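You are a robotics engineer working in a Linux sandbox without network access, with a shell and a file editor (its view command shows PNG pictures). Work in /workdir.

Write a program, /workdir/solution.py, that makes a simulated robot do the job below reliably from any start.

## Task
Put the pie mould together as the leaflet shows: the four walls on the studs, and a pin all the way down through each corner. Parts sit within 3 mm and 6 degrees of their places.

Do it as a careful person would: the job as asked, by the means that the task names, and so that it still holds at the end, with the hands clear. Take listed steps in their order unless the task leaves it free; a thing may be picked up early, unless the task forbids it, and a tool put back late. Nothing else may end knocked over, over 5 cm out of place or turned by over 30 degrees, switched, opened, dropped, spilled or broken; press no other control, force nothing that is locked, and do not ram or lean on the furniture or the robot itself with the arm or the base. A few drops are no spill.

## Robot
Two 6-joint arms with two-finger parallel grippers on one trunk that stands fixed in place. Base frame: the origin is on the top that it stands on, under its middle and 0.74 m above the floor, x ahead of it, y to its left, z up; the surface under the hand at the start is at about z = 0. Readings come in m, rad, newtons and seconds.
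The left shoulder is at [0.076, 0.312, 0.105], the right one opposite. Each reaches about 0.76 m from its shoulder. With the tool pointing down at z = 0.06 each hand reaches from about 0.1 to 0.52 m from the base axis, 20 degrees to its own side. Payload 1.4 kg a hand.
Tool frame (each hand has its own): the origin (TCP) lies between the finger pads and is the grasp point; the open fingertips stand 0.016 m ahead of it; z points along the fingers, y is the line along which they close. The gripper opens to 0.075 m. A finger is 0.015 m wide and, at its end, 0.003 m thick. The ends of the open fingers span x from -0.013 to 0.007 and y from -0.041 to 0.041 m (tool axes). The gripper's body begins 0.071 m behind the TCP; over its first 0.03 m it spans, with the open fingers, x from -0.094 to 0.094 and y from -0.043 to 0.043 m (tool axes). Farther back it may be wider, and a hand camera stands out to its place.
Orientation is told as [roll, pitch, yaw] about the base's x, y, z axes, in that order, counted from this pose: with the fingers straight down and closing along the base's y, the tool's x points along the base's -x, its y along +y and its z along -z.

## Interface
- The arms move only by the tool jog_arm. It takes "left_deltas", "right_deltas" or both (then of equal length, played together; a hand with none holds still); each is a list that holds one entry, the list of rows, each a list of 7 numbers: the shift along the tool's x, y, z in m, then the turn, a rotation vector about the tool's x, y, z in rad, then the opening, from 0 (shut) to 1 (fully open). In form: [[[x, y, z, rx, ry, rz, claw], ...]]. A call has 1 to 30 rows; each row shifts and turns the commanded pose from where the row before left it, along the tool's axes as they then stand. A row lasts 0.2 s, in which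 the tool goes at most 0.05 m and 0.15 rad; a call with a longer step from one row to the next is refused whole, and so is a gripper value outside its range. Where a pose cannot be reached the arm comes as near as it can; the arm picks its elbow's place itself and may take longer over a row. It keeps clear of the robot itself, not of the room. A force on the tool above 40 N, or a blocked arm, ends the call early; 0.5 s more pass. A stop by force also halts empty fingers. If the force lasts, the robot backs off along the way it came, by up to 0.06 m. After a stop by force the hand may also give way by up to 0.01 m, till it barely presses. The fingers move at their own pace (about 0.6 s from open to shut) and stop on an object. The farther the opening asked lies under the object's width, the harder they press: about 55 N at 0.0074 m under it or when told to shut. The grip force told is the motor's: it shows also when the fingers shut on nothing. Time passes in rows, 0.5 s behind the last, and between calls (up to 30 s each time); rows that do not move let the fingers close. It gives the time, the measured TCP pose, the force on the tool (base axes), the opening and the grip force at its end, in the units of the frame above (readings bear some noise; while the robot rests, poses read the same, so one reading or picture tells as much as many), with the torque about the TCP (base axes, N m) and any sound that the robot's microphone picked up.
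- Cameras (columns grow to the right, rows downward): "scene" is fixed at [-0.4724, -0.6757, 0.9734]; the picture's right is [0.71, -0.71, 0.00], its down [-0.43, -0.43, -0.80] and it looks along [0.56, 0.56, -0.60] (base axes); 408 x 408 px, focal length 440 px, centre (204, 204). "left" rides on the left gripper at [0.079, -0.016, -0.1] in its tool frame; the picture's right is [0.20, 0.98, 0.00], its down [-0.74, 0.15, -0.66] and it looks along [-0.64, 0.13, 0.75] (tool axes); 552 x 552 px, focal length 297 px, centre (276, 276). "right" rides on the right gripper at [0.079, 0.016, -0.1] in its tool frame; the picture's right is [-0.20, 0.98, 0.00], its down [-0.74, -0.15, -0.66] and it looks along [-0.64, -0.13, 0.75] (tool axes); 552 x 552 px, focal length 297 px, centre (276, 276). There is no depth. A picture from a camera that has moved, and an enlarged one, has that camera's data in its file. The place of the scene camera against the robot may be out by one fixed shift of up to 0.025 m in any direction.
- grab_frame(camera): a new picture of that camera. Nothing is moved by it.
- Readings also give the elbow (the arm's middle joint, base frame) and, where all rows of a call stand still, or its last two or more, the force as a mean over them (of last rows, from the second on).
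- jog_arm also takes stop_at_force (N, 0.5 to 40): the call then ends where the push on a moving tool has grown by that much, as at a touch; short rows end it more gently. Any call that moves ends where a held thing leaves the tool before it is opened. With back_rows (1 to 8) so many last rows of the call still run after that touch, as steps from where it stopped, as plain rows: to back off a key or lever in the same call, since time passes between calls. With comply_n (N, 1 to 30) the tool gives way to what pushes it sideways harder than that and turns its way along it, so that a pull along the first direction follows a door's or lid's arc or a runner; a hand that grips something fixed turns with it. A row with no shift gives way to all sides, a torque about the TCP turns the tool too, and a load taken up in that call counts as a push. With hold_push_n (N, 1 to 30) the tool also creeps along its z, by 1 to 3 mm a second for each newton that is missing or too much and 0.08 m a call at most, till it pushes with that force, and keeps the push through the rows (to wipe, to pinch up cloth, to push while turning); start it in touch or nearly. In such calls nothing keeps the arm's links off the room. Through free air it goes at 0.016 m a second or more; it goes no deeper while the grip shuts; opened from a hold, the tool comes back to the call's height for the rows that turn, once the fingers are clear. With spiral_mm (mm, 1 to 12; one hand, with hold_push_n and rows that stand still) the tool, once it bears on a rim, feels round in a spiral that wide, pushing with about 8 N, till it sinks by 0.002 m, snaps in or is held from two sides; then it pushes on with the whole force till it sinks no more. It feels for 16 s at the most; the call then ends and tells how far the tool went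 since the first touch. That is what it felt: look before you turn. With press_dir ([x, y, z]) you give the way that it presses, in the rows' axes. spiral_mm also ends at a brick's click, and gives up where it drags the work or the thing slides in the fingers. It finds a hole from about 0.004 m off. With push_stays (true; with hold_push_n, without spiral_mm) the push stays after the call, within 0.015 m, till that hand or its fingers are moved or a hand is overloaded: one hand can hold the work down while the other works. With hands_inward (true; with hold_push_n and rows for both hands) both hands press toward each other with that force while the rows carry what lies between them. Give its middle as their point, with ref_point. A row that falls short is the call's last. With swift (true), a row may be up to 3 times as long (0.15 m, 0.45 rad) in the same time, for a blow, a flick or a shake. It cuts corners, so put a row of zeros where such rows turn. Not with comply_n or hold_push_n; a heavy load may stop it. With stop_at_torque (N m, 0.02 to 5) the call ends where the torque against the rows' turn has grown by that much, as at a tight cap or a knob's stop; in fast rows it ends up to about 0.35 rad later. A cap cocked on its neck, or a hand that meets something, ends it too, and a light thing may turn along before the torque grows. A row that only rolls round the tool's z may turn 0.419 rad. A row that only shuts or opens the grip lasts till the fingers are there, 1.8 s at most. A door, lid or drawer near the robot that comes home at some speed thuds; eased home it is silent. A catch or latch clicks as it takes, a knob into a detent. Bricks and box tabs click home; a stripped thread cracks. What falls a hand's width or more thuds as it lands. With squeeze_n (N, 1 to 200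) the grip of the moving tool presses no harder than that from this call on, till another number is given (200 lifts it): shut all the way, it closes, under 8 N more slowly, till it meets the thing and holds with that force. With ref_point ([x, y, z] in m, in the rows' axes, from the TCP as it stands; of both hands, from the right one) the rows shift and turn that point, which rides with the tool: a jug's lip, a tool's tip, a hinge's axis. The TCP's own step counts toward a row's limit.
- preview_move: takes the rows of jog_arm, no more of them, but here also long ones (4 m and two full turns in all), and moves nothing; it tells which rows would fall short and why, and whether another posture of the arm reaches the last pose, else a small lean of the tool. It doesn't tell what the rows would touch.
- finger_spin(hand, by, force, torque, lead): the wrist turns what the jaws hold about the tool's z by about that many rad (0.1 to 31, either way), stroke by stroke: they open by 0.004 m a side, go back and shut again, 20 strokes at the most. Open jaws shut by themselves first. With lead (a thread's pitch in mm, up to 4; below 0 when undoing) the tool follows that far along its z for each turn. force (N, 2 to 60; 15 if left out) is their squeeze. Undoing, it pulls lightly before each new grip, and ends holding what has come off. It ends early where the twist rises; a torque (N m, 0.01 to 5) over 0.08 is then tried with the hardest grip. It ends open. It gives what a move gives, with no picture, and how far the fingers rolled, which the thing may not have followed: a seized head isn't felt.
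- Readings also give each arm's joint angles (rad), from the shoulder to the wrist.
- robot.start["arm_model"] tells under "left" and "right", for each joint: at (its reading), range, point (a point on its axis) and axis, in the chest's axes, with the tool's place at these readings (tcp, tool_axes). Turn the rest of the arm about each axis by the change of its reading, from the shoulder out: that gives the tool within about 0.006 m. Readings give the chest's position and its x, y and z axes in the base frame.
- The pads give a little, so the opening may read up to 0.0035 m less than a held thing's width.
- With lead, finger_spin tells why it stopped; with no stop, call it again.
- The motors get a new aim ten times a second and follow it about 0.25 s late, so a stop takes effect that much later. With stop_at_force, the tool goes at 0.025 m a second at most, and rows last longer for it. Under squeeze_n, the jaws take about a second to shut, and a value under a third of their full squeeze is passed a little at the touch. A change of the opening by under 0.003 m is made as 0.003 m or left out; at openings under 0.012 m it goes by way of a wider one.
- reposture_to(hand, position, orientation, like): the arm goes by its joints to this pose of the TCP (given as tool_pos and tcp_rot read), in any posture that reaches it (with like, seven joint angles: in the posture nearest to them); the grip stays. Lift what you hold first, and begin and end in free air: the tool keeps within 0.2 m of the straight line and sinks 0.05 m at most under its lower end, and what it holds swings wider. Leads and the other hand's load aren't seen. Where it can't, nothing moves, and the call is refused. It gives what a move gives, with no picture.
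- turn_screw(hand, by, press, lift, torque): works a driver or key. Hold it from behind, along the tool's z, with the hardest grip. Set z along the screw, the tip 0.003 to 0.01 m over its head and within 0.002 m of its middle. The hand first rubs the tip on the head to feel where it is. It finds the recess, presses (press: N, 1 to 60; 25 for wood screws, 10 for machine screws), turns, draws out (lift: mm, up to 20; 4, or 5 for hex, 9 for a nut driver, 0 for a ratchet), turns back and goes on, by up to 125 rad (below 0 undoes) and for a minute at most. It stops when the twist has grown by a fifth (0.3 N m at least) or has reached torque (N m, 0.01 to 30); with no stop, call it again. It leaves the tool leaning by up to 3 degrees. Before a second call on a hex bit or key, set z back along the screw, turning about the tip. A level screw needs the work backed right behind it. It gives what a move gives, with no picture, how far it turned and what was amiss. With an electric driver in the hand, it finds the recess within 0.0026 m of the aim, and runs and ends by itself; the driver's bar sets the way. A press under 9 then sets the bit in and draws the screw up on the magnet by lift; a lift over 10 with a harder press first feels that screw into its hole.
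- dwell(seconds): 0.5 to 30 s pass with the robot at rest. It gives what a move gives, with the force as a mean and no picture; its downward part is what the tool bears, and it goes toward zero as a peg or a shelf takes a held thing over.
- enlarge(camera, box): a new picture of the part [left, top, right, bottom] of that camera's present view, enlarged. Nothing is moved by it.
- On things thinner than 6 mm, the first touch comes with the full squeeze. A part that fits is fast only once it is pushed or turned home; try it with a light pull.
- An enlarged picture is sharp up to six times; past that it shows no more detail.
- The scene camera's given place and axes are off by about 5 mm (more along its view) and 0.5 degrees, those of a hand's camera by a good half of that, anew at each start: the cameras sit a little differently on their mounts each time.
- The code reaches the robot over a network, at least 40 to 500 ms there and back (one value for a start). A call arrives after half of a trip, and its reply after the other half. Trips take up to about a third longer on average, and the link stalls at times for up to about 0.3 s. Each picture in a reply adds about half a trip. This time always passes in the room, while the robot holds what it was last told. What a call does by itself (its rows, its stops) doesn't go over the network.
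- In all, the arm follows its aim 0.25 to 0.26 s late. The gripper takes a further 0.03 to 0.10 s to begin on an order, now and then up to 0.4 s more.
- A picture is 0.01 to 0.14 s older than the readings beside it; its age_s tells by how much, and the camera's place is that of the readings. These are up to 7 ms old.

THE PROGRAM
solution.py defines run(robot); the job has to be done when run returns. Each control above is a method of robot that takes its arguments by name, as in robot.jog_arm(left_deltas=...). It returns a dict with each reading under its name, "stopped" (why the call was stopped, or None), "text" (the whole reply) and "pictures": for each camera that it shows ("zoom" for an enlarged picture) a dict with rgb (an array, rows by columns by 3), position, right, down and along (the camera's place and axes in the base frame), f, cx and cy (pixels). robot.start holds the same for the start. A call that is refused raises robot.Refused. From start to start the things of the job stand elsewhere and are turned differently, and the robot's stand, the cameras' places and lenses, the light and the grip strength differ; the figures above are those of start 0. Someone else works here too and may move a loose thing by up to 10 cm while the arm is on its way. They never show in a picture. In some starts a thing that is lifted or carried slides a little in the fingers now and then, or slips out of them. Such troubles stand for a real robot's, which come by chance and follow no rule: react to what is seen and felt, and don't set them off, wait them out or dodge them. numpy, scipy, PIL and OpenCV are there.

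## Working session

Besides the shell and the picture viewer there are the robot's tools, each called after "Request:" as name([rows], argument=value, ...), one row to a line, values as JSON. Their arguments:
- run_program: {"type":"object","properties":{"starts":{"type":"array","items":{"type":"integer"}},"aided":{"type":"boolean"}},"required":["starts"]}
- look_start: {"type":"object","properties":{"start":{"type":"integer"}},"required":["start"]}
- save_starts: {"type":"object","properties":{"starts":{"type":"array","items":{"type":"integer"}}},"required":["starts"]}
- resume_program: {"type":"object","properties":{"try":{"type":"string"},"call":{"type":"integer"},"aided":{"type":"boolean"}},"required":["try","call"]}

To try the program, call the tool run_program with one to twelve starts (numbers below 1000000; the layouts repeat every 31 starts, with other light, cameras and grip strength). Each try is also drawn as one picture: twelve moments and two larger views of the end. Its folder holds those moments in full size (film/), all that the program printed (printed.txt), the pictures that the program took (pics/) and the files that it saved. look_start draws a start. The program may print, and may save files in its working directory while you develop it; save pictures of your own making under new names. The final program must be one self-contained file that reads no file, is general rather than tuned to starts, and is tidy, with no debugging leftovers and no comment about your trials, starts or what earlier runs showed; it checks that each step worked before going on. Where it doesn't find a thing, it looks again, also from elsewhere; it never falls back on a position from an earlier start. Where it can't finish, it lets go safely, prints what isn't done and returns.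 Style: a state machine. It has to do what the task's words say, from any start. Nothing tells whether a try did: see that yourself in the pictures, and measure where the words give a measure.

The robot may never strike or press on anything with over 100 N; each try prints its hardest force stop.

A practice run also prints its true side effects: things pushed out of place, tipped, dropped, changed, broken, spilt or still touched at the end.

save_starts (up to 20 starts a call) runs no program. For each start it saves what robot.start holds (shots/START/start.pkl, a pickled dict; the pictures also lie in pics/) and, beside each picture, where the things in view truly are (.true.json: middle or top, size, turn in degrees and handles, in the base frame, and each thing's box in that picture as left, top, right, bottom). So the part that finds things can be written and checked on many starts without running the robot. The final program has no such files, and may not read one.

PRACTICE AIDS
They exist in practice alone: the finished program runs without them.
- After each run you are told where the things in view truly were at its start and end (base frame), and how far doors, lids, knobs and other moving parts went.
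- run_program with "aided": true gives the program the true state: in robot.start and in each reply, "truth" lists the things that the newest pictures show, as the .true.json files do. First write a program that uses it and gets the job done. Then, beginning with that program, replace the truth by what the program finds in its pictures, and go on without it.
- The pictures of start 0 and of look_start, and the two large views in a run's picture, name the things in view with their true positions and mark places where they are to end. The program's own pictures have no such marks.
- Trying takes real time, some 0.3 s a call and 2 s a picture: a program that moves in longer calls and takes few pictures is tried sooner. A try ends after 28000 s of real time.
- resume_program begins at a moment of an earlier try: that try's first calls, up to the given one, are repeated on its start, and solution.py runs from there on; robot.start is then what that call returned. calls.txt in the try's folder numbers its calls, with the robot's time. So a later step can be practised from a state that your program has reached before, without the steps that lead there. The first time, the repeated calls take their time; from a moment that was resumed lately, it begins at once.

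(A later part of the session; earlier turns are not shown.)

```bash
cd /workdir; ls; wc -l src/*.py; cat mk.sh; cat src/a_geom.py src/b_shapes.py
```

```text
__pycache__
dev
mk.sh
pics
runs
shots
solution.py
src
start0
tmp
tools_mont.py
  188 src/a_geom.py
  208 src/b_shapes.py
  272 src/c_vision.py
  138 src/d_filter.py
  166 src/e_rig.py
  303 src/f_scene.py
  386 src/g_plan.py
  392 src/h_job.py
 2053 total
#!/bin/bash
cd /workdir; cat src/[a-z]_*.py > solution.py; [ "$1" = final ] || cat dev/dbg.py $1 >> solution.py; python -m py_compile solution.py; python -m pyflakes solution.py 2>/dev/null | head
"""Put the pie mould together: the long walls, the short walls, then a pin through each corner.

The hand cameras find the parts by matching outline models to the edges in their pictures. One
Kalman filter keeps the parts' poses together with the arms' joint errors and the cameras' mounts,
so every look also corrects the arms. A planner picks the hand, the grip and a clear way. The state
machine at the end of the file does the job and checks each step by eye. Units: m and rad, but part
drawings are in mm.
"""
from dataclasses import dataclass
from functools import lru_cache
from itertools import combinations, permutations, product

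import cv2
import numpy as np
from scipy.optimize import linear_sum_assignment
from scipy.spatial.distance import cdist
from scipy.spatial.transform import Rotation

MM, DEG = 1e-3, np.pi / 180
X, Y, Z = range(3)


# ------------------------------------------------------------------ poses (4 x 4, may be stacked)

def shift(x=0.0, y=0.0, z=0.0):
    T = np.zeros(np.broadcast(x, y, z).shape + (4, 4)) + np.eye(4)
    T[..., X, 3], T[..., Y, 3], T[..., Z, 3] = x, y, z
    return T


def turn(axis, angle):
    i, j = (axis + 1) % 3, (axis + 2) % 3
    T = np.zeros(np.shape(angle) + (4, 4)) + np.eye(4)
    T[..., i, i] = T[..., j, j] = np.cos(angle)
    T[..., j, i], T[..., i, j] = np.sin(angle), -np.sin(angle)
    return T


def pose(rotation, position):
    T = shift(*position)
    T[:3, :3] = rotation.as_matrix()
    return T


def from_twist(twist):
    return pose(Rotation.from_rotvec(twist[3:]), twist[:3])


def to_twist(T):
    return np.r_[T[:3, 3], Rotation.from_matrix(T[:3, :3]).as_rotvec()]


def inv(T):
    return np.linalg.inv(T)


def norm(v):
    return np.linalg.norm(v, axis=-1)


def apply(T, points):
    return points @ np.swapaxes(T[..., :3, :3], -1, -2) + T[..., None, :3, 3]


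def adjoint(T):
    R = T[:3, :3]
    return np.block([[R, np.cross(T[:3, 3], R.T).T], [np.zeros((3, 3)), R]])


def transfer(cov, T):
    """The covariance of a twist in the frame T, told in the frame that T is given in."""
    return adjoint(T) @ cov @ adjoint(T).T


def heading(T):
    return np.arctan2(T[Y, X], T[X, X])


def spread(mm, degrees):
    """Covariance of a twist from its standard deviations (one number or three each)."""
    return np.diag(np.r_[np.full(3, MM) * mm, np.full(3, DEG) * degrees] ** 2)


# ------------------------------------------------------------------ the robot's build

SIDES = {'left': 1, 'right': -1}
SHOULDER = (0.06, 0.3, 0.1052)
LINKS = [(Z, (0.02, 0, 0)), (Y, (0, 0, 0.264)), (Y, (-0.06, 0, 0.245)),
         (Y, (0, 0, 0.0741)), (X, (0, 0, 0)), (Z, (0.044, 0, 0.1662))]
# The elbow's range is cut short at both ends, where the arm would be straight or folded tight.
JOINT_LOW = np.array([-2.58, -1.535, 0.485, -1.535, -1.535, -2.059])
JOINT_HIGH = np.array([2.58, 2.059, 2.85, 1.535, 1.535, 2.059])
FULL_OPENING = 0.075
TOOL_DOWN = turn(Y, np.pi)
MOUNTS = {'left': from_twist((0.0786, -0.0164, -0.1004, -0.5996, -0.4879, 1.3036)),
          'right': from_twist((0.0786, 0.0162, -0.0992, -0.5151, -0.632, 1.6895))}

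# Sections of a finger in the tool frame: z, least x, greatest x, thickness (mm).
FINGER = np.array([(16, -3, 4, 2), (11, -9, 4.5, 2.5), (0, -17, 5, 3.5), (-14, -31, 5, 6),
                   (-32, -52, 6, 13), (-41, -75, 6, 18), (-46, -94, 7, 22), (-66, -94, 7, 26)])
PALM = np.array([(-94, 8), (-48, 48), (-92, -66)])


def joint_frames(side, q):
    """The frames of the six joints and, last, of the tool."""
    frames = [shift(SHOULDER[X], SHOULDER[Y] * side, SHOULDER[Z])]
    for i, (axis, link) in enumerate(LINKS):
        frames.append(frames[-1] @ turn(axis, q[..., i]) @ shift(*link))
    return frames


def forward(side, q):
    return joint_frames(side, q)[-1]


def inverse(side, T):
    """Joint angles for tool poses; NaN where they are out of reach."""
    upper, fore, wrist = (norm(np.array(LINKS[i][1])) for i in (1, 2, 3))
    crank = np.arctan2(-LINKS[2][1][X], LINKS[2][1][Z])
    w = T[..., :3, 3] - T[..., :3, :3] @ LINKS[5][1] - np.multiply(SHOULDER, (1, side, 1))
    swing = np.arctan2(w[..., Y], w[..., X])
    M = turn(Z, -swing) @ T
    pitch = np.arctan2(M[..., X, Z], M[..., Z, Z]) % (2 * np.pi)
    out = norm(w[..., :2]) - LINKS[0][1][X] - wrist * np.sin(pitch)
    up = w[..., Z] - wrist * np.cos(pitch)
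    cosine = (out ** 2 + up ** 2 - upper ** 2 - fore ** 2) / (2 * upper * fore)
    bend = np.arccos(np.where(abs(cosine) < 1, cosine, np.nan))
    lean = np.arctan2(out, up) - np.arctan2(fore * np.sin(bend), upper + fore * np.cos(bend))
    return np.stack([swing, lean, bend + crank, pitch - lean - bend - crank,
                     -np.arcsin(np.clip(M[..., Y, Z], -1, 1)),
                     np.arctan2(M[..., Y, X], M[..., Y, Y])], -1)


def joint_room(q, leeway=0.0):
    """How far the nearest joint is from its limit; below 0 where there is no such posture."""
    return np.nan_to_num((np.minimum(q - JOINT_LOW, JOINT_HIGH - q) + leeway).min(-1), nan=-1.0)


def finger_balls(opening):
    """Balls (x, y, z, radius) that fill the two fingers, in the tool frame."""
    balls = []
    for z in (15, 11, 6, 0, -7, -14, -22, -31, -40, -52):
        low, high, thick = (np.interp(-z, -FINGER[:, 0], FINGER[:, i]) for i in (1, 2, 3))
        count = max(2, int((high - low) / (thick + 7)) + 1)
        for x, side in product(np.linspace(low + thick / 2, high - thick / 2, count), (-1, 1)):
            balls.append((x, side * (opening / MM + thick) / 2, z, thick / 2))
    return np.array(balls) * MM


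def body_balls(side):
    """Balls that fill the gripper's body and the camera on its stalk, in the tool frame."""
    palm = [(x, y, -79, 15) for x in (-81, -56, -31, -6) for y in (-35, -12, 12, 35)]
    motor = [(-44, 0, z, 33) for z in (-110, -138, -166)] + [(-83, 0, -105, 18)]
    camera = [(x, -0.2 * side * x, -112, 7) for x in (5, 25, 45, 62)] + [(86, -18 * side, -108, 20)]
    return np.array(palm + motor + camera) * MM


def hand_balls(side, opening):
    return np.vstack([finger_balls(opening), body_balls(side)])


def hand_pieces(opening):
    """Corner points of convex pieces that make up the fingers and the palm."""
    pieces = [np.array(list(product(*PALM))) * MM]
    for side, pair in product((-1, 1), zip(FINGER, FINGER[1:])):
        pieces.append(MM * np.array([(x, side * (opening / MM / 2 + y), z) for z, low, high, thick
                                     in pair for x in (low, high) for y in (0, thick)]))
    return pieces


def carry(T, balls):
    """Balls moved by one or more poses."""
    centres = apply(T, balls[..., :3])
    return np.concatenate([centres, np.broadcast_to(balls[..., 3:], centres.shape[:-1] + (1,))], -1)


UPPER_ARM = np.array([(0, 0, z, 46) for z in range(0, 265, 44)]) * MM
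FOREARM = np.array([(-60, 0, z, 36) for z in range(0, 246, 35)]) * MM
WRIST = np.array([(0, y, 0, 38) for y in (-22, 22)] + [(x, 0, 74, 38) for x in (-45, -75)]) * MM
LINK_BALLS = len(UPPER_ARM) + len(FOREARM) + len(WRIST)


def arm_balls(side, q, hand):
    """Balls that fill the whole arm in postures q, given those of its hand in the tool frame."""
    frames = joint_frames(side, q)
    links = [carry(frames[i] @ turn(Y, q[..., i]), balls)
             for i, balls in ((1, UPPER_ARM), (2, FOREARM), (3, WRIST))]
    return np.concatenate(links + [carry(frames[-1], hand)], -2)


# ------------------------------------------------------------------ drawings of the things

class Shape:
    """Solids (for hiding and collisions) and points along the edges that a camera may see."""

    def __init__(self, step):
        self.step = step * MM
        self.boxes, self.rods, self._edges = [], [], []

    def edge(self, points, directions, radius=0.0):
        """With a radius, the points lie on a rod's axis and stand for one side of its outline."""
        self._edges.append(np.c_[points * MM, np.broadcast_to(directions, points.shape),
                                 np.full((len(points), 2), (radius * MM, len(self._edges)))])

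    def line(self, a, b, radius=0.0):
        a, b = np.array(a, float), np.array(b, float)
        count = max(1, int(norm(b - a) * MM / self.step + 0.37))
        self.edge(a + np.outer((np.arange(count) + 0.5) / count, b - a), (b - a) / norm(b - a), radius)

    def circle(self, centre, axis, size, count=14, radius=0.0):
        rim = turn(axis, np.arange(count) * 2 * np.pi / count + 0.1)[:, :3]
        self.edge(centre + size * rim[..., (axis + 1) % 3], rim[..., (axis + 2) % 3], radius)

    def box(self, *spans, edges=True):
        spans = np.sort(np.array(spans, float))
        self.boxes.append(spans.T * MM)
        for a, b in combinations(np.array(list(product(*spans))), 2):
            if edges and (a != b).sum() == 1 and norm(b - a) > 3.3:
                self.line(a, b)

    def rod(self, centre, axis, span, radius, ends=(0, 1), count=14):
        tips = np.array([centre, centre], float)
        tips[:, axis] = span
        self.rods.append((axis, tips * MM, radius * MM))
        self.line(*tips, radius)
        self.line(*tips, -radius)
        for end in ends:
            self.circle(tips[end], axis, radius, count)

    def finish(self):
        """Drop the edges that lie inside or flush with a solid, and derive the collision data."""
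        rows = np.vstack(self._edges)
        points, along = rows[:, :3], rows[:, 3:6]
        across = np.roll(along, 1, 1), np.roll(along, 2, 1)
        filled = sum(self.holds(points + 2e-4 * (i * across[0] + j * across[1])).astype(int)
                     for i, j in product((-1, 1), repeat=2))
        rows = rows[(rows[:, 6] != 0) | (abs(along).max(1) < 1 - 1e-9) | (filled % 2 == 1)]
        self.points, self.along, self.radius = rows[:, :3], rows[:, 3:6], rows[:, 6]
        self.group = rows[:, 7].astype(int)
        self.bounds = np.array(self.boxes + [tips + np.outer((-r, r), np.arange(3) != axis)
                                             for axis, tips, r in self.rods])
        self.extent = np.array([self.bounds[:, 0].min(0), self.bounds[:, 1].max(0)])
        self.corners = np.array(list(product(*self.extent.T)))
        self.balls = np.c_[self.points, abs(self.radius)][::2]
        return self

    def holds(self, points):
        inside = np.zeros(len(points), bool)
        for low, high in self.boxes:
            inside |= ((points > low) & (points < high)).all(1)
        for axis, (low, high), radius in self.rods:
            inside |= ((points[:, axis] > low[axis]) & (points[:, axis] < high[axis])
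                       & (norm(np.delete(points - low, axis, 1)) < radius))
        return inside

    def outline(self, eye):
        sideways = np.cross(self.along, eye - self.points)
        return self.points + sideways * (self.radius / (norm(sideways) + 1e-12))[:, None]

    def hides(self, eye, points, skin=1.2e-4):
        """Which of the points the solids hide from the eye."""
        rays = np.where(abs(points - eye) < 1e-9, 1e-9, points - eye)
        hidden = np.zeros(len(points), bool)

        def crossed(enter, leave):
            return (enter < leave) & (enter < 1) & (leave > 0)

        def through(low, high, ray):
            a, b = (low + skin - eye) / ray, (high - skin - eye) / ray
            return np.minimum(a, b), np.maximum(a, b)

        enter, leave = through(*self.extent, rays)
        near = np.flatnonzero(crossed(enter.max(1), leave.min(1)))
        if len(near) == 0:
            return hidden
        for low, high in self.boxes:
            enter, leave = through(low, high, rays[near])
            hidden[near] |= crossed(enter.max(1), leave.min(1))
        for axis, (low, high), radius in self.rods:
            flat, off = np.delete(rays[near], axis, 1), np.delete(eye - low, axis)
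            square, mixed = (flat ** 2).sum(1), flat @ off
            root = np.sqrt(np.maximum(mixed ** 2 - square * (off @ off - (radius - skin) ** 2), 0))
            enter, leave = through(low, high, rays[near])
            hidden[near] |= crossed(np.maximum((-mixed - root) / square, enter[:, axis]),
                                    np.minimum((-mixed + root) / square, leave[:, axis]))
        return hidden

    def distance(self, points, solids=slice(None)):
        bounds = self.bounds[solids]
        beyond = np.maximum(bounds[:, 0] - points[:, None], points[:, None] - bounds[:, 1])
        return (norm(np.maximum(beyond, 0)) + np.minimum(beyond.max(-1), 0)).min(1)


class Assembly:
    """A body and those that are fixed to it, taken as one shape."""
    outline = Shape.outline

    def __init__(self, base, parts):
        self.members = [(base.shape, np.eye(4))] + [(part.shape, part.local) for part in parts]
        self.step = base.shape.step
        self.points = np.vstack([apply(T, shape.points) for shape, T in self.members])
        self.along = np.vstack([shape.along @ T[:3, :3].T for shape, T in self.members])
        self.radius = np.concatenate([shape.radius for shape, _ in self.members])
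        self.group = np.concatenate([shape.group + 100 * i for i, (shape, _) in enumerate(self.members)])

    def hides(self, eye, points):
        return np.any([shape.hides(apply(inv(T), eye[None])[0], apply(inv(T), points))
                       for shape, T in self.members], 0)


QUADRANTS = list(product((-1, 1), repeat=2))
PLATE_TOP, STUD_TOP, BOARD_TOP, POST_TOP = 6.5, 17.0, 12.0, 42.0
WALL_TOP, FLANGE_WIDTH, HOLE_OUT, KNUCKLE_OUT = 62.2, 17.1, 9.3, 6.1
CORNER, POSTS = (98.5, 43.0), ((-40, 35), (-80, 85.3))
PIN_TIP, PIN_COLLAR, PIN_SEAT = -67.0, -14.3, 81.5


def floor_shape():
    shape = Shape(5)
    shape.box((-116.2, 116.2), (-59.3, 59.3), (0, PLATE_TOP))
    shape.box((-89.1, 89.1), (-33.7, 33.7), (PLATE_TOP, 9.5))
    for (i, j), (x, y) in product(QUADRANTS, ((60, 46.1), (101.7, 16))):
        shape.rod((i * x, j * y, 0), Z, (PLATE_TOP, STUD_TOP - 2.5), 2.9, ends=())
        shape.circle((i * x, j * y, STUD_TOP), Z, 2.0, 8)
    return shape.finish()


def wall_shape(length, flange, hole, knuckle, knuckle_span, step):
    """x runs along the wall, y outward to the flange, z up from its foot; lengths are halves."""
    shape = Shape(step)
    shape.box((-length, length), (-1.1, 0.3), (0, WALL_TOP - 1.5))
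    shape.box((-flange, flange), (0, FLANGE_WIDTH), (0, 2.7))
    shape.rod((0, 0.4, WALL_TOP - 1.5), X, (1 - length, length - 1), 1.55, ends=())
    for i in (-1, 1):
        for z in (0, 2.7):
            shape.circle((i * hole, HOLE_OUT, z), Z, 3.8)
        shape.rod((i * knuckle, KNUCKLE_OUT, 0), Z, knuckle_span, 6, count=18)
        shape.circle((i * knuckle, KNUCKLE_OUT, knuckle_span[1]), Z, 4.3)
        shape.box((i * (knuckle - 11.6), i * (knuckle - 4)), (-0.2, 3.4), knuckle_span)
    return shape.finish()


def pin_shape():
    """The origin is the ring's middle, z points up the pin and y through the ring."""
    shape = Shape(3)
    shape.rod((0, 0, 0), Z, (PIN_TIP + 3, PIN_COLLAR), 2, ends=())
    shape.rod((0, 0, 0), Z, (PIN_COLLAR, PIN_COLLAR + 3), 5.1)
    for radius in (-1.95, 1.95):
        shape.circle((0, 0, 0), Y, 9.9, 24, radius)
    for i in (-1, 1):
        shape.box((i * 8.5, i * 11.3), (-1.5, 1.5), (-4, 4), edges=False)
        shape.box((-4, 4), (-1.5, 1.5), (i * 8.5, i * 11.3), edges=False)
    return shape.finish()


def board_shape(hand):
    """A board with two rails and two posts; the two boards are mirror images."""
    shape = Shape(8)
    shape.box((-145, 145), (-130, 130), (0, BOARD_TOP))
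    shape.box((62.6, 70), (-75, 75), (BOARD_TOP, 24))
    shape.box((-53.9, -46.5), (-81.3 * hand, -29.3 * hand), (BOARD_TOP, 24))
    for x, y in POSTS:
        shape.rod((x, y * hand, 0), Z, (BOARD_TOP, POST_TOP), 11)
    return shape.finish()


def leaflet_shape():
    """The leaflet's face, leaning back toward x, with z up along it."""
    shape = Shape(14)
    shape.box((0, 3), (-210, 210), (0, 297))
    shape.box((3, 40), (-210, 210), (0, 297), edges=False)
    return shape.finish()


FLOOR, PIN, LEAFLET = floor_shape(), pin_shape(), leaflet_shape()
LEAFLET_REST = shift(z=5 * MM) @ turn(Y, 28 * DEG)
BOARDS = {hand: board_shape(hand) for hand in (1, -1)}
LONG_WALL = wall_shape(89.2, 81.9, 60, CORNER[X], (0, 29.9), 4)
SHORT_WALL = wall_shape(34.4, 26.4, 16, CORNER[Y], (31, 62), 3)
WALLS = (LONG_WALL, SHORT_WALL)


def wall_slots(headings, out):
    return turn(Z, np.array(headings) * DEG) @ shift(0, (out - KNUCKLE_OUT) * MM, PLATE_TOP * MM)


# Where the parts belong in the mould floor's frame, and where the pins wait in a board's frame.
SLOTS = {LONG_WALL: wall_slots((0, 180), CORNER[Y]), SHORT_WALL: wall_slots((90, 270), CORNER[X]),
         PIN: shift(*(np.array(QUADRANTS) * CORNER * MM).T, PIN_SEAT * MM)}
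STANDS = {shape: shift(*(np.array(POSTS) * (1, hand) * MM).T, (BOARD_TOP - PIN_TIP) * MM) @ turn(Z, np.pi / 2)
          for hand, shape in BOARDS.items()}
# The points of a part that are lined up on its way down, and those that show that it sits.
AIM_POINTS = {LONG_WALL: np.array([(-75, HOLE_OUT, 0), (75, HOLE_OUT, 0), (0, 0, 30)]) * MM,
              SHORT_WALL: np.array([(-25, HOLE_OUT, 0), (25, HOLE_OUT, 0), (0, 0, 35)]) * MM,
              PIN: np.array([(0, 0, PIN_TIP), (0, 0, -40)]) * MM}
SEAT_POINTS = {**AIM_POINTS, PIN: np.array([(0, 0, PIN_COLLAR)]) * MM}
```

```bash
cd /workdir; cat src/e_rig.py
```

```text
# ------------------------------------------------------------------ driving the robot

JOINT_STICTION = np.array([2.5, 4.0, 7.0, 5.0, 2.0, 2.5]) * 1e-3
JOINT_LEEWAY = np.array([0.005, 0.005, 0.18, 0.005, 0.005, 0.005])


class Setback(Exception):
    """A step didn't go as planned."""


def between(A, B, share):
    step = to_twist(inv(A) @ B)
    return A @ from_twist(step * share)


def size_of(T):
    """How far and by what angle a motion goes."""
    twist = to_twist(T)
    return norm(twist[:3]), norm(twist[3:])


def read_tool(reply, name):
    rotation = Rotation.from_euler('xyz', reply[name + '_tcp_rot'])
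    return pose(rotation, reply[name + '_tool_pos']) @ TOOL_DOWN


def read_camera(picture):
    axes = np.transpose([picture['right'], picture['down'], picture['along']])
    return pose(Rotation.from_matrix(axes), picture['position'])


class Rig:
    """Turns joint paths into rows, and keeps the arms' readings up to date."""

    def __init__(self, robot, belief):
        self.robot, self.arms = robot, []
        # An arm's aim is what it was told, less the trim that makes up for its sag.
        self.told, self.aim, self.claw, self.width, self.skew = {}, {}, {}, {}, {}
        for name, side in SIDES.items():
            tool = read_tool(robot.start, name)
            arm = Arm(belief, name, inverse(side, tool))
            self.arms.append(arm)
            self.told[arm], self.aim[arm], self.claw[arm], self.width[arm] = tool, tool, 1.0, FULL_OPENING
            # A camera's given place is off from the tool's readings by a fixed shift and turn.
            given, meant = read_camera(robot.start['pictures'][name]), tool @ MOUNTS[name]
            self.skew[arm] = meant[:3, :3] @ given[:3, :3].T, meant[:3, 3] - given[:3, 3]

    def other(self, arm):
        return self.arms[1 - self.arms.index(arm)]

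    def state(self):
        return [(arm.q, arm.opening) for arm in self.arms]

    def restore(self, state):
        for arm, (q, opening) in zip(self.arms, state):
            arm.moved_to(q)
            arm.opening = opening

    def aimed(self, arm):
        return inverse(arm.side, self.aim[arm])

    def drop_trim(self, arm):
        self.aim[arm] = self.told[arm]

    def _rows(self, arm, postures, pace):
        """Tool poses, one for each row, that pass through the postures."""
        poses, q = [], self.aimed(arm)
        for goal in postures:
            for count in range(1, 500):
                stretch = forward(arm.side, np.linspace(q, goal, count + 1))
                sizes = np.array([size_of(step) for step in inv(stretch[:-1]) @ stretch[1:]])
                if (sizes < np.multiply(pace, (0.048, 0.145))).all():
                    break
            poses, q = poses + list(stretch[1:]), goal
        return poses

    def play(self, paths, pace=1.0, **options):
        """Move arms together through lists of postures."""
        poses = {arm: self._rows(arm, path, pace) for arm, path in paths.items()}
        length = max(map(len, poses.values()))
        for first in range(0, length, 30):
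            deltas = {}
            for arm, own in poses.items():
                rows = []
                for i in range(first, min(first + 30, length)):
                    target = own[min(i, len(own) - 1)]
                    step = to_twist(inv(self.aim[arm]) @ target)
                    rows.append([*step.tolist(), self.claw[arm]])
                    self.aim[arm], self.told[arm] = target, self.told[arm] @ from_twist(step)
                deltas[arm.name + '_deltas'] = [rows]
            reply = self.robot.jog_arm(**deltas, **options)
            self._take_in(reply)
            trouble = reply['stopped'] or next((key for key in reply if 'reach' in key), None)
            if trouble:
                for arm in paths:
                    self.aim[arm] = self.told[arm] = read_tool(reply, arm.name)
                raise Setback(trouble)

    def _take_in(self, reply):
        for arm in self.arms:
            arm.moved_to(inverse(arm.side, read_tool(reply, arm.name)))
            self.width[arm] = reply[arm.name + '_grip_width']
            arm.opening = max(self.width[arm], 0 if arm.load is None else 3 * MM)

    def line(self, arm, T, step=0.01):
        """Postures along the straight way from the aim to the true tool pose T."""
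        start = arm.pose_at(self.aimed(arm))
        far, angle = size_of(inv(start) @ T)
        count = int(max(far / step, angle / (6 * step))) + 1
        postures = arm.solve(np.array([between(start, T, (i + 1) / count) for i in range(count)]))
        if joint_room(postures, JOINT_LEEWAY).min() < 0:
            raise Setback(f'the {arm.name} arm cannot reach that far')
        return postures

    def glide(self, arm, T, step=0.01, **options):
        """Go straight to T, leading each joint by what its friction would leave it behind."""
        postures = self.line(arm, T, step)
        lead = JOINT_STICTION * np.tanh((postures[-1] - arm.q) / 0.003)
        self.play({arm: [*(postures + lead), postures[-1] + lead, postures[-1]]}, **options)

    def rock(self, arm, pivot, rise):
        """Raise the tool while it wobbles about a point."""
        phase, pivot = np.linspace(0, 4 * np.pi, 13), shift(*pivot)
        wobble = turn(X, 2 * DEG * np.cos(phase)) @ turn(Y, 2 * DEG * np.sin(phase))
        postures = arm.solve(shift(z=rise * phase / phase[-1]) @ pivot @ wobble @ inv(pivot) @ arm.pose)
        self.play({arm: np.clip(postures[np.isfinite(postures).all(1)], JOINT_LOW + 0.02, JOINT_HIGH - 0.02)})

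    def miss(self, arm, T, points):
        """How far points that ride with the tool are from where they would be with it at T."""
        return apply(arm.pose, points) - apply(T, points)

    def settle(self, arm, T, points, tolerance):
        """Glide to T again and again until the readings agree."""
        for _ in range(4):
            if norm(self.miss(arm, T, points) * (1, 1, 0.6)).max() < tolerance:
                break
            self.glide(arm, T)
            self.aim[arm] = between(self.aim[arm], forward(arm.side, arm.q), 0.35)

    def set_opening(self, arm, opening):
        """The fingers go there with the arm's next move."""
        self.claw[arm] = float(np.clip(opening / FULL_OPENING, 0, 1))
        arm.opening = max(arm.opening, min(opening, FULL_OPENING))

    def grip(self, arm, opening, **options):
        self.set_opening(arm, opening)
        self.play({arm: [self.aimed(arm)] * 2}, **options)

    def holds(self, arm):
        return self.claw[arm] == 0 and self.width[arm] > 1.2 * MM

    def lens(self, arm):
        picture = self.robot.start['pictures'][arm.name]
        return Lens(arm.camera.pose, picture['f'], (picture['cx'], picture['cy']), len(picture['rgb']))

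    def picture(self, arm, box=None):
        if box is None:
            picture = self.robot.grab_frame(camera=arm.name)['pictures'][arm.name]
        else:
            picture = self.robot.enlarge(camera=arm.name, box=box)['pictures']['zoom']
        camera, (skew, offset) = read_camera(picture), self.skew[arm]
        camera[:3, :3], camera[:3, 3] = skew @ camera[:3, :3], camera[:3, 3] + offset
        arm.moved_to(inverse(arm.side, camera @ inv(MOUNTS[arm.name])))
        return picture
```

```bash
cd /workdir; cat src/c_vision.py src/d_filter.py
```

```text
# ------------------------------------------------------------------ matching outlines to edges

BEARINGS = 12


class Lens:
    """A camera's pose and projection, and the pixels that the robot itself doesn't cover."""

    def __init__(self, T, f, centre, size):
        self.pose, self.f, self.centre, self.size = T, f, np.array(centre) - 0.5, size
        self.uncover()

    def uncover(self):
        self.free, self._maps = np.ones((self.size, self.size), np.uint8), {}

    def pixels(self, points):
        return points[..., :2] / np.maximum(points[..., 2:], 1e-4) * self.f + self.centre

    def shows(self, pixels):
        cell = np.clip(np.round(pixels), 0, self.size - 1).astype(int)
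        inside = ((pixels > 2) & (pixels < self.size - 3)).all(-1)
        return inside & (self.free[cell[..., 1], cell[..., 0]] > 0)

    def cover(self, pieces, balls=np.zeros((0, 4))):
        """Mask convex pieces and balls."""
        back = inv(self.pose)
        for piece in pieces:
            piece = apply(back, piece)
            if piece[:, Z].min() > 0.01:
                hull = cv2.convexHull(np.round(self.pixels(piece)).astype(np.int32))
                cv2.fillConvexPoly(self.free, hull, 0)
                cv2.polylines(self.free, [hull], True, 0, int(0.022 * self.f) + 1)
        balls = carry(back, balls)
        for ball in balls[balls[:, Z] > balls[:, 3]]:
            cv2.circle(self.free, self.pixels(ball[:3]).astype(int).tolist(),
                       int(ball[3] / ball[Z] * self.f), 0, -1)

    def cover_edges(self, outline):
        half = 0.5 * outline.spacing[:, None] * outline.tangents
        strokes = np.stack([outline.pixels - half, outline.pixels + half], 1)
        cv2.polylines(self.free, list(np.round(strokes).astype(np.int32)), False, 0, 3)


class View(Lens):
    """A picture, the arms' readings when it was taken, and the edge maps that are made from it."""

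    def __init__(self, picture, arm, state):
        self.rgb, self.arm, self.state = np.asarray(picture['rgb'], np.uint8), arm, state
        super().__init__(arm.camera.pose, picture['f'], (picture['cx'], picture['cy']), len(self.rgb))
        lab = cv2.cvtColor(self.rgb.astype(np.float32) / 255, cv2.COLOR_RGB2Lab)
        self.lab = cv2.GaussianBlur(lab * np.float32([1, 1.3, 1.3]), (0, 0), 0.7)

    def edge_maps(self, reach):
        if reach not in self._maps:
            self._maps[reach] = (127 * self.bearing_maps(np.eye(4), reach)).astype(np.int8)
        return self._maps[reach]

    def bearing_maps(self, plane, reach):
        """For each bearing in a plane: how clearly an edge that runs so passes within reach."""
        gx, gy = cv2.Sobel(self.lab, cv2.CV_32F, 1, 0) / 8, cv2.Sobel(self.lab, cv2.CV_32F, 0, 1) / 8
        cos2, sin2 = (gy * gy - gx * gx).sum(2), -2 * (gx * gy).sum(2)
        power = np.hypot(cos2, sin2) + 1e-6
        strength, cos2, sin2 = power / (power + 16) * self.free, cos2 / power, sin2 / power
        u, v = ((np.arange(self.size) - self.centre[:, None]) / self.f).astype(np.float32)
        maps = []
        for way in (plane @ turn(Z, np.arange(BEARINGS) * np.pi / BEARINGS))[:, :3, X].astype(np.float32):
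            x, y = way[X] - u * way[Z], way[Y] - v[:, None] * way[Z]
            agreement = (cos2 * (x * x - y * y) + sin2 * (2 * x * y)) / (x * x + y * y + 1e-9)
            edges = cv2.dilate(strength * np.exp(3 * agreement - 3), np.ones((2 * int(0.7 * reach) + 1,) * 2))
            maps.append(cv2.GaussianBlur(edges, (0, 0), 0.7 * reach))
        maps = np.array(maps)
        maps -= 0.7 * maps.mean(0)
        maps[:, [0, -1]] = maps[:, :, [0, -1]] = 0
        return maps


def bearing_of(ways):
    return np.round(np.arctan2(ways[:, Y], ways[:, X]) * BEARINGS / np.pi).astype(int) % BEARINGS


class Outline:
    """The edge points of a shape at a pose that a camera sees past the screens (other bodies)."""

    def __init__(self, lens, shape, at, screens=(), clip=True):
        T = inv(lens.pose) @ at
        eye = inv(T)[:3, 3]
        own = shape.outline(eye)
        seen = apply(T, own)
        keep = np.flatnonzero((seen[:, Z] > 0.02) & (lens.shows(lens.pixels(seen)) | (not clip)))
        keep = keep[~shape.hides(eye, own[keep])]
        for screen in screens:
            back = inv(screen.pose) @ lens.pose
            keep = keep[~screen.shape.hides(back[:3, 3], apply(back, seen[keep]))]
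        own, seen = own[keep], seen[keep]
        self.group, self.pixels, self.scale = shape.group[keep], lens.pixels(seen), lens.f / seen[:, Z]
        slope = np.concatenate([np.tile(np.eye(2), (len(keep), 1, 1)),
                                -seen[:, :2, None] / seen[:, None, 2:]], 2) @ T[:3, :3]
        tangent = np.einsum('nij,nj->ni', slope, shape.along[keep])
        length = norm(tangent) + 1e-9
        self.tangents = tangent / length[:, None]
        self.normals = self.tangents[:, ::-1] * (-1, 1)
        self.weight = np.minimum(1, 1.2 * length)
        self.spacing = shape.step * self.weight * self.scale
        slope = slope * self.scale[:, None, None]
        self.motion = np.concatenate([slope, np.cross(own[:, None], slope)], 2)
        self.pull = np.einsum('ni,nij->nj', self.normals, self.motion)

    def trust(self, found, blur=0.0):
        """Weights of the points' offsets; points on one edge share much of their error."""
        found = found * self.weight
        crowd = np.bincount(self.group, found, 1)[self.group]
        return found / (1 + crowd / 10) / (0.6 + blur ** 2 + (0.4 * MM * self.scale) ** 2)

    def peaks(self, view, reach):
        """Offsets and strengths of the edges that cross each point's normal."""
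        steps = np.arange(-reach - 0.5, reach + 0.75, 0.5)
        profile = 0
        for aside in (-1, 0, 1):
            at = (self.pixels + aside * self.tangents)[:, None] + steps[:, None] * self.normals[:, None]
            profile = profile + cv2.remap(view.lab, at.astype(np.float32), None, cv2.INTER_LINEAR,
                                          borderMode=cv2.BORDER_REPLICATE)
        slope = norm(profile[:, 2:] - profile[:, :-2]) / 3
        before, here, after = slope[:, :-2], slope[:, 1:-1], slope[:, 2:]
        top = (here > before) & (here >= after)
        offsets = steps[2:-2] + top * 0.25 * (before - after) / np.minimum(before - 2 * here + after, -1e-6)
        # An edge in the picture belongs to the nearest of the model's parallel edges.
        across = self.normals @ self.pixels.T - (self.normals * self.pixels).sum(1)[:, None]
        along = abs(self.tangents @ self.pixels.T - (self.tangents * self.pixels).sum(1)[:, None])
        rival = ((abs(self.normals @ self.normals.T) > 0.97) & (along < 0.6 * self.spacing[:, None])
                 & (abs(across) > 0.3 + 0.12 * along))
        high = np.where(rival & (across > 0), across, 99).min(1)[:, None] / 2
        low = np.where(rival & (across < 0), across, -99).max(1)[:, None] / 2
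        clear = np.clip(np.minimum(high, -low)[:, 0] / 1.5, 0.3, 1)
        return offsets, top * here ** 2 / (here ** 2 + 9) * (offsets < high) * (offsets > low), clear


@dataclass
class Fit:
    """A pose, what the edges tell about it, and which share of how many edge points was found."""
    pose: np.ndarray
    information: np.ndarray
    gradient: np.ndarray
    quality: float = 0.0
    count: float = 0.0

    @property
    def seen(self):
        return self.count > 15 and self.quality > 0.42


def rough_fit(views, shape, T, cov, screens, rng):
    """Random search within the covariance for the pose whose outline lies best on edges."""
    for _ in range(2):
        root = np.linalg.cholesky(cov + 1e-14 * np.eye(6))
        outlines = {view: Outline(view, shape, T, screens, clip=len(views) > 1) for view in views}
        outlines = {view: outline for view, outline in outlines.items() if len(outline.weight) >= 8}
        if not outlines:
            break
        motions = np.vstack([outline.motion for outline in outlines.values()]) @ root
        wander = np.sqrt(np.median((motions ** 2).sum(2)))
        some = slice(None, None, max(1, len(motions) // (90 + 40 * len(outlines))))
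        tries = rng.standard_normal((int(np.clip(150 * wander, 400, 4000)), 6))
        tries[0] = 0
        for step in (0.35, 0.2, 0.1, 0.05, 0):
            score = weight = 0
            for view, outline in outlines.items():
                moved = tries.astype(np.float32) @ (outline.motion[some] @ root).reshape(-1, 6).T
                at = outline.pixels[some] + moved.reshape(len(tries), -1, 2)
                at = np.clip(at + 0.5, 0, view.size - 1).astype(np.int32)
                maps = view.edge_maps(4 if wander > 20 else 2)
                found = maps[bearing_of(outline.tangents[some]), at[..., 1], at[..., 0]]
                score, weight = score + found @ outline.weight[some], weight + outline.weight[some].sum()
            best = tries[np.argsort(0.003 * (tries ** 2).sum(1) - score / weight / 127)[:16]]
            tries = np.vstack([best, np.repeat(best, 25, 0) + step * rng.standard_normal((400, 6))])
        T, cov = T @ from_twist(root @ best[0]), cov * (5 / wander) ** 2
        if wander < 10:
            break
    return T


def fine_fit(views, shape, T, expected, cov, screens):
    """Pull the outline onto the edges near it, against the expected pose and its covariance."""
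    prior = np.linalg.inv(cov + 1e-14 * np.eye(6))
    for least_blur in (2.5, 1.6, 1.1, 0.8):
        sights = []
        for view in views:
            outline = Outline(view, shape, T, screens)
            if len(outline.weight) >= 8:
                blur = max(least_blur, np.sqrt(least_blur) * 0.3 * MM * np.median(outline.scale))
                sights.append((outline, blur, *outline.peaks(view, int(3 * blur + 1))))
        if not sights:
            return Fit(T, np.zeros((6, 6)), np.zeros(6))
        drawn, step = prior @ to_twist(inv(T) @ expected), np.zeros(6)
        for _ in range(4):
            information = gradient = found = count = 0
            for outline, blur, offsets, strength, clear in sights:
                match = strength * np.exp(-0.5 * ((offsets - (outline.pull @ step)[:, None]) / blur) ** 2)
                total = match.sum(1) + 1e-9
                pull = outline.pull.T * outline.trust(clear * total / (total + 0.15), blur - 0.8)
                information = information + pull @ outline.pull
                gradient = gradient + pull @ ((match * offsets).sum(1) / total)
                found, count = found + match.max(1) @ (outline.weight * clear), count + outline.weight @ clear
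            step = np.linalg.solve(information + prior, gradient + drawn)
        T = T @ from_twist(step)
    return Fit(T, information, gradient - information @ step, found / count, count)


def fit_shape(views, shape, T, cov, screens, rng):
    return fine_fit(views, shape, rough_fit(views, shape, T, cov, screens, rng), T, cov, screens)


class Chart:
    """Views laid over each other on level planes; edges at a plane's height line up on it."""
    CELL, LAYER, BORDER = 0.004, 0.006, 60

    def __init__(self, views, low, high):
        self.low, self._levels, self.sheets = np.array(low), {}, {}
        self.cells = ((high - self.low) / self.CELL).astype(int)
        for view in views:
            grey = np.clip((42 - norm(view.lab[..., 1:])) / 24, 0, 1)
            maps = np.vstack([view.bearing_maps(inv(view.pose), 2), grey[None]])
            self.sheets[view] = (127 * maps + 128).astype(np.uint8)

    def level(self, layer):
        """Edge maps, and last a map of how far the colour is from wood's."""
        if layer not in self._levels:
            axes = (low + self.CELL * np.arange(-self.BORDER, count + self.BORDER)
                    for low, count in zip(self.low, self.cells))
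            points = np.insert(np.stack(np.meshgrid(*axes), -1), Z, layer * self.LAYER, -1)
            total, weight = 0, np.float32(0.3)
            for view, sheets in self.sheets.items():
                seen = apply(inv(view.pose), points)
                pixels = view.pixels(seen).astype(np.float32)
                share = np.float32(view.shows(pixels) * np.minimum(1, 0.4 / norm(seen)) ** 3)
                maps = np.float32([cv2.remap(sheet, pixels, None, cv2.INTER_NEAREST) for sheet in sheets])
                total, weight = total + share * (maps - 128), weight + share
            self._levels[layer] = total / (127 * weight)
        return self._levels[layer]

    def search(self, shape, rest, grey, count, turning=np.pi):
        """The best (score, pose) for a shape that rests like this, anywhere and turned up to so far."""
        points, along = apply(rest, shape.points), shape.along @ rest[:3, :3].T
        above = inv(rest)[:3] @ (0.02, 0.03, 1, 1)
        level = (abs(along[:, Z]) < 0.3) & (points[:, Z] < 0.09)
        keep = np.flatnonzero(level & ~shape.hides(above, shape.outline(above)))
        keep = keep[np.linspace(0, len(keep) - 1, min(len(keep), 70)).astype(int)]
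        low, high = shape.boxes[0]
        face = apply(rest, low + (high - low) * np.random.default_rng(0).uniform(0.1, 0.9, (16, 3)))
        points = np.vstack([points[keep], face[face[:, Z] < 0.09]])
        weights = np.where(np.arange(len(points)) < len(keep), 1 / len(keep), grey / (len(points) - len(keep)))
        layers = np.round(points[:, Z] / self.LAYER).astype(int)
        columns, rows = self.cells
        steps = 2 * int(turning * (160 * norm(points[:, :2]).max() + 4))
        best, best_heading = np.full((rows, columns), -1, np.float32), np.zeros((rows, columns))
        for angle in np.linspace(-turning, turning, steps, endpoint=False):
            cells = np.round(apply(turn(Z, angle), points) / self.CELL).astype(int) + self.BORDER
            channels = np.full(len(points), -1)
            channels[:len(keep)] = bearing_of(apply(turn(Z, angle), along[keep]))
            score = np.zeros((rows, columns), np.float32)
            for (x, y, _), layer, channel, weight in zip(cells, layers, channels, weights):
                cv2.scaleAdd(self.level(layer)[channel, y:y + rows, x:x + columns], weight, score, score)
            best_heading[score > best] = angle
            best = np.maximum(best, score)
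        found = []
        for _ in range(count):
            y, x = np.unravel_index(best.argmax(), best.shape)
            place = shift(*(self.low + self.CELL * np.array((x, y)))) @ turn(Z, best_heading[y, x])
            found.append((best[y, x], place @ rest))
            cv2.circle(best, (int(x), int(y)), 7, -1, -1)
        return found


# ------------------------------------------------------------------ what is known, and how well

JOINT_OFFSET = np.array([0.7, 0.8, 0.9, 3.0, 2.4, 3.4]) * DEG
JOINT_WANDER = np.array([0.08, 0.12, 0.15, 0.25, 0.2, 0.25]) * DEG


class Body:
    """Something with an uncertain pose relative to its parent (None: the base frame)."""

    def __init__(self, belief, parent, T, cov, shape=None):
        self.parent, self.local, self.shape, self.slot = parent, T, shape, None
        self.block = belief.add(self, cov)

    @property
    def pose(self):
        return self.local if self.parent is None else self.parent.pose @ self.local

    def motion(self, size):
        """How its pose (as a twist in the base frame) depends on the filter's states."""
        J = np.zeros((6, size)) if self.parent is None else self.parent.motion(size)
        J[:, self.block] += adjoint(self.pose)
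        return J

    def correct(self, change):
        self.local = self.local @ from_twist(change[self.block])


class Arm:
    """An arm whose true joint angles are its readings, a fixed offset and a part that wanders."""

    def __init__(self, belief, name, q):
        self.name, self.side, self.q, self.belief = name, SIDES[name], q, belief
        self.offset, self.wander = np.zeros(6), np.zeros(6)
        self.block = belief.add(self, np.diag(np.r_[JOINT_OFFSET, JOINT_WANDER] ** 2))
        self.stand = Body(belief, None, shift(z=-2 * MM) @ turn(Y, -0.5 * DEG),
                          spread((11, 6, 3), (0.45, 0.55, 0.01)))
        self.camera = Body(belief, self, MOUNTS[name], spread(3, 0.35))
        self.opening, self.load = FULL_OPENING, None

    @property
    def error(self):
        return self.offset + self.wander

    @property
    def pose(self):
        return self.pose_at(self.q)

    def pose_at(self, q):
        return self.stand.pose @ forward(self.side, q + self.error)

    def solve(self, T):
        """The joint readings at which the tool truly stands at T."""
        return inverse(self.side, inv(self.stand.pose) @ T) - self.error

    def hand(self):
        """Balls of the hand and what it holds, in the tool frame."""
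        balls = hand_balls(self.side, self.opening)
        if self.load is None:
            return balls
        return np.vstack([balls, carry(self.load.local, self.load.shape.balls)])

    def balls(self, q, hand):
        return carry(self.stand.pose, arm_balls(self.side, q + self.error, hand))

    def motion(self, size):
        frames = joint_frames(self.side, self.q + self.error)
        screws = [adjoint(self.stand.pose @ frame)[:, 3 + axis] for frame, (axis, _) in zip(frames, LINKS)]
        J = self.stand.motion(size)
        J[:, self.block] = np.tile(np.transpose(screws), 2)
        return J

    def correct(self, change):
        self.offset = self.offset + change[self.block][:6]
        self.wander = self.wander + change[self.block][6:]

    def moved_to(self, q):
        kept = np.exp(-norm(q - self.q) / 1.5 - 0.003)
        self.q, self.wander = q, kept * self.wander
        self.belief.fade(self.block[6:], kept, np.diag(JOINT_WANDER ** 2) * (1 - kept ** 2))


class Belief:
    """Kalman filter over the errors of all arms and bodies."""

    def __init__(self):
        self.members, self.cov = [], np.zeros((0, 0))

    def add(self, member, cov):
        block = len(self.cov) + np.arange(len(cov))
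        self.members.append(member)
        self.cov = np.pad(self.cov, (0, len(cov)))
        self.fade(block, 0, cov)
        return block

    def fade(self, block, kept, cov):
        self.cov[block] *= kept
        self.cov[:, block] *= kept
        self.cov[np.ix_(block, block)] += cov

    def put(self, body, parent, T, cov):
        body.parent, body.local = parent, T
        self.fade(body.block, 0, cov)

    def loosen(self, body, cov):
        self.fade(body.block, 1, cov)

    def relate(self, a, b):
        """b's pose in a's frame, and how its twist depends on the states."""
        size = len(self.cov)
        return inv(a.pose) @ b.pose, adjoint(inv(b.pose)) @ (b.motion(size) - a.motion(size))

    def doubt(self, a, b):
        G = self.relate(a, b)[1]
        return G @ self.cov @ G.T

    def fuse(self, a, b, fit):
        """Take in a measurement of b's pose, made with a taken to be where it is believed."""
        measured = inv(a.pose) @ fit.pose
        damping = np.linalg.inv(np.eye(6) + fit.information @ spread(0.12, 0.08))
        information, gradient = damping @ fit.information, damping @ fit.gradient
        change = np.zeros(len(self.cov))
        for _ in range(3):
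            T, G = self.relate(a, b)
            miss = to_twist(inv(measured) @ T) - G @ change
            step = self.gain(G, information) @ (gradient - information @ miss) - change
            change += step
            for member in self.members:
                member.correct(step)
        self.learn(G, information)

    def gain(self, G, information):
        return self.cov @ G.T @ np.linalg.inv(np.eye(6) + information @ G @ self.cov @ G.T)

    def learn(self, G, information):
        cov = self.cov - self.gain(G, information) @ information @ G @ self.cov
        self.cov = (cov + cov.T) / 2
```

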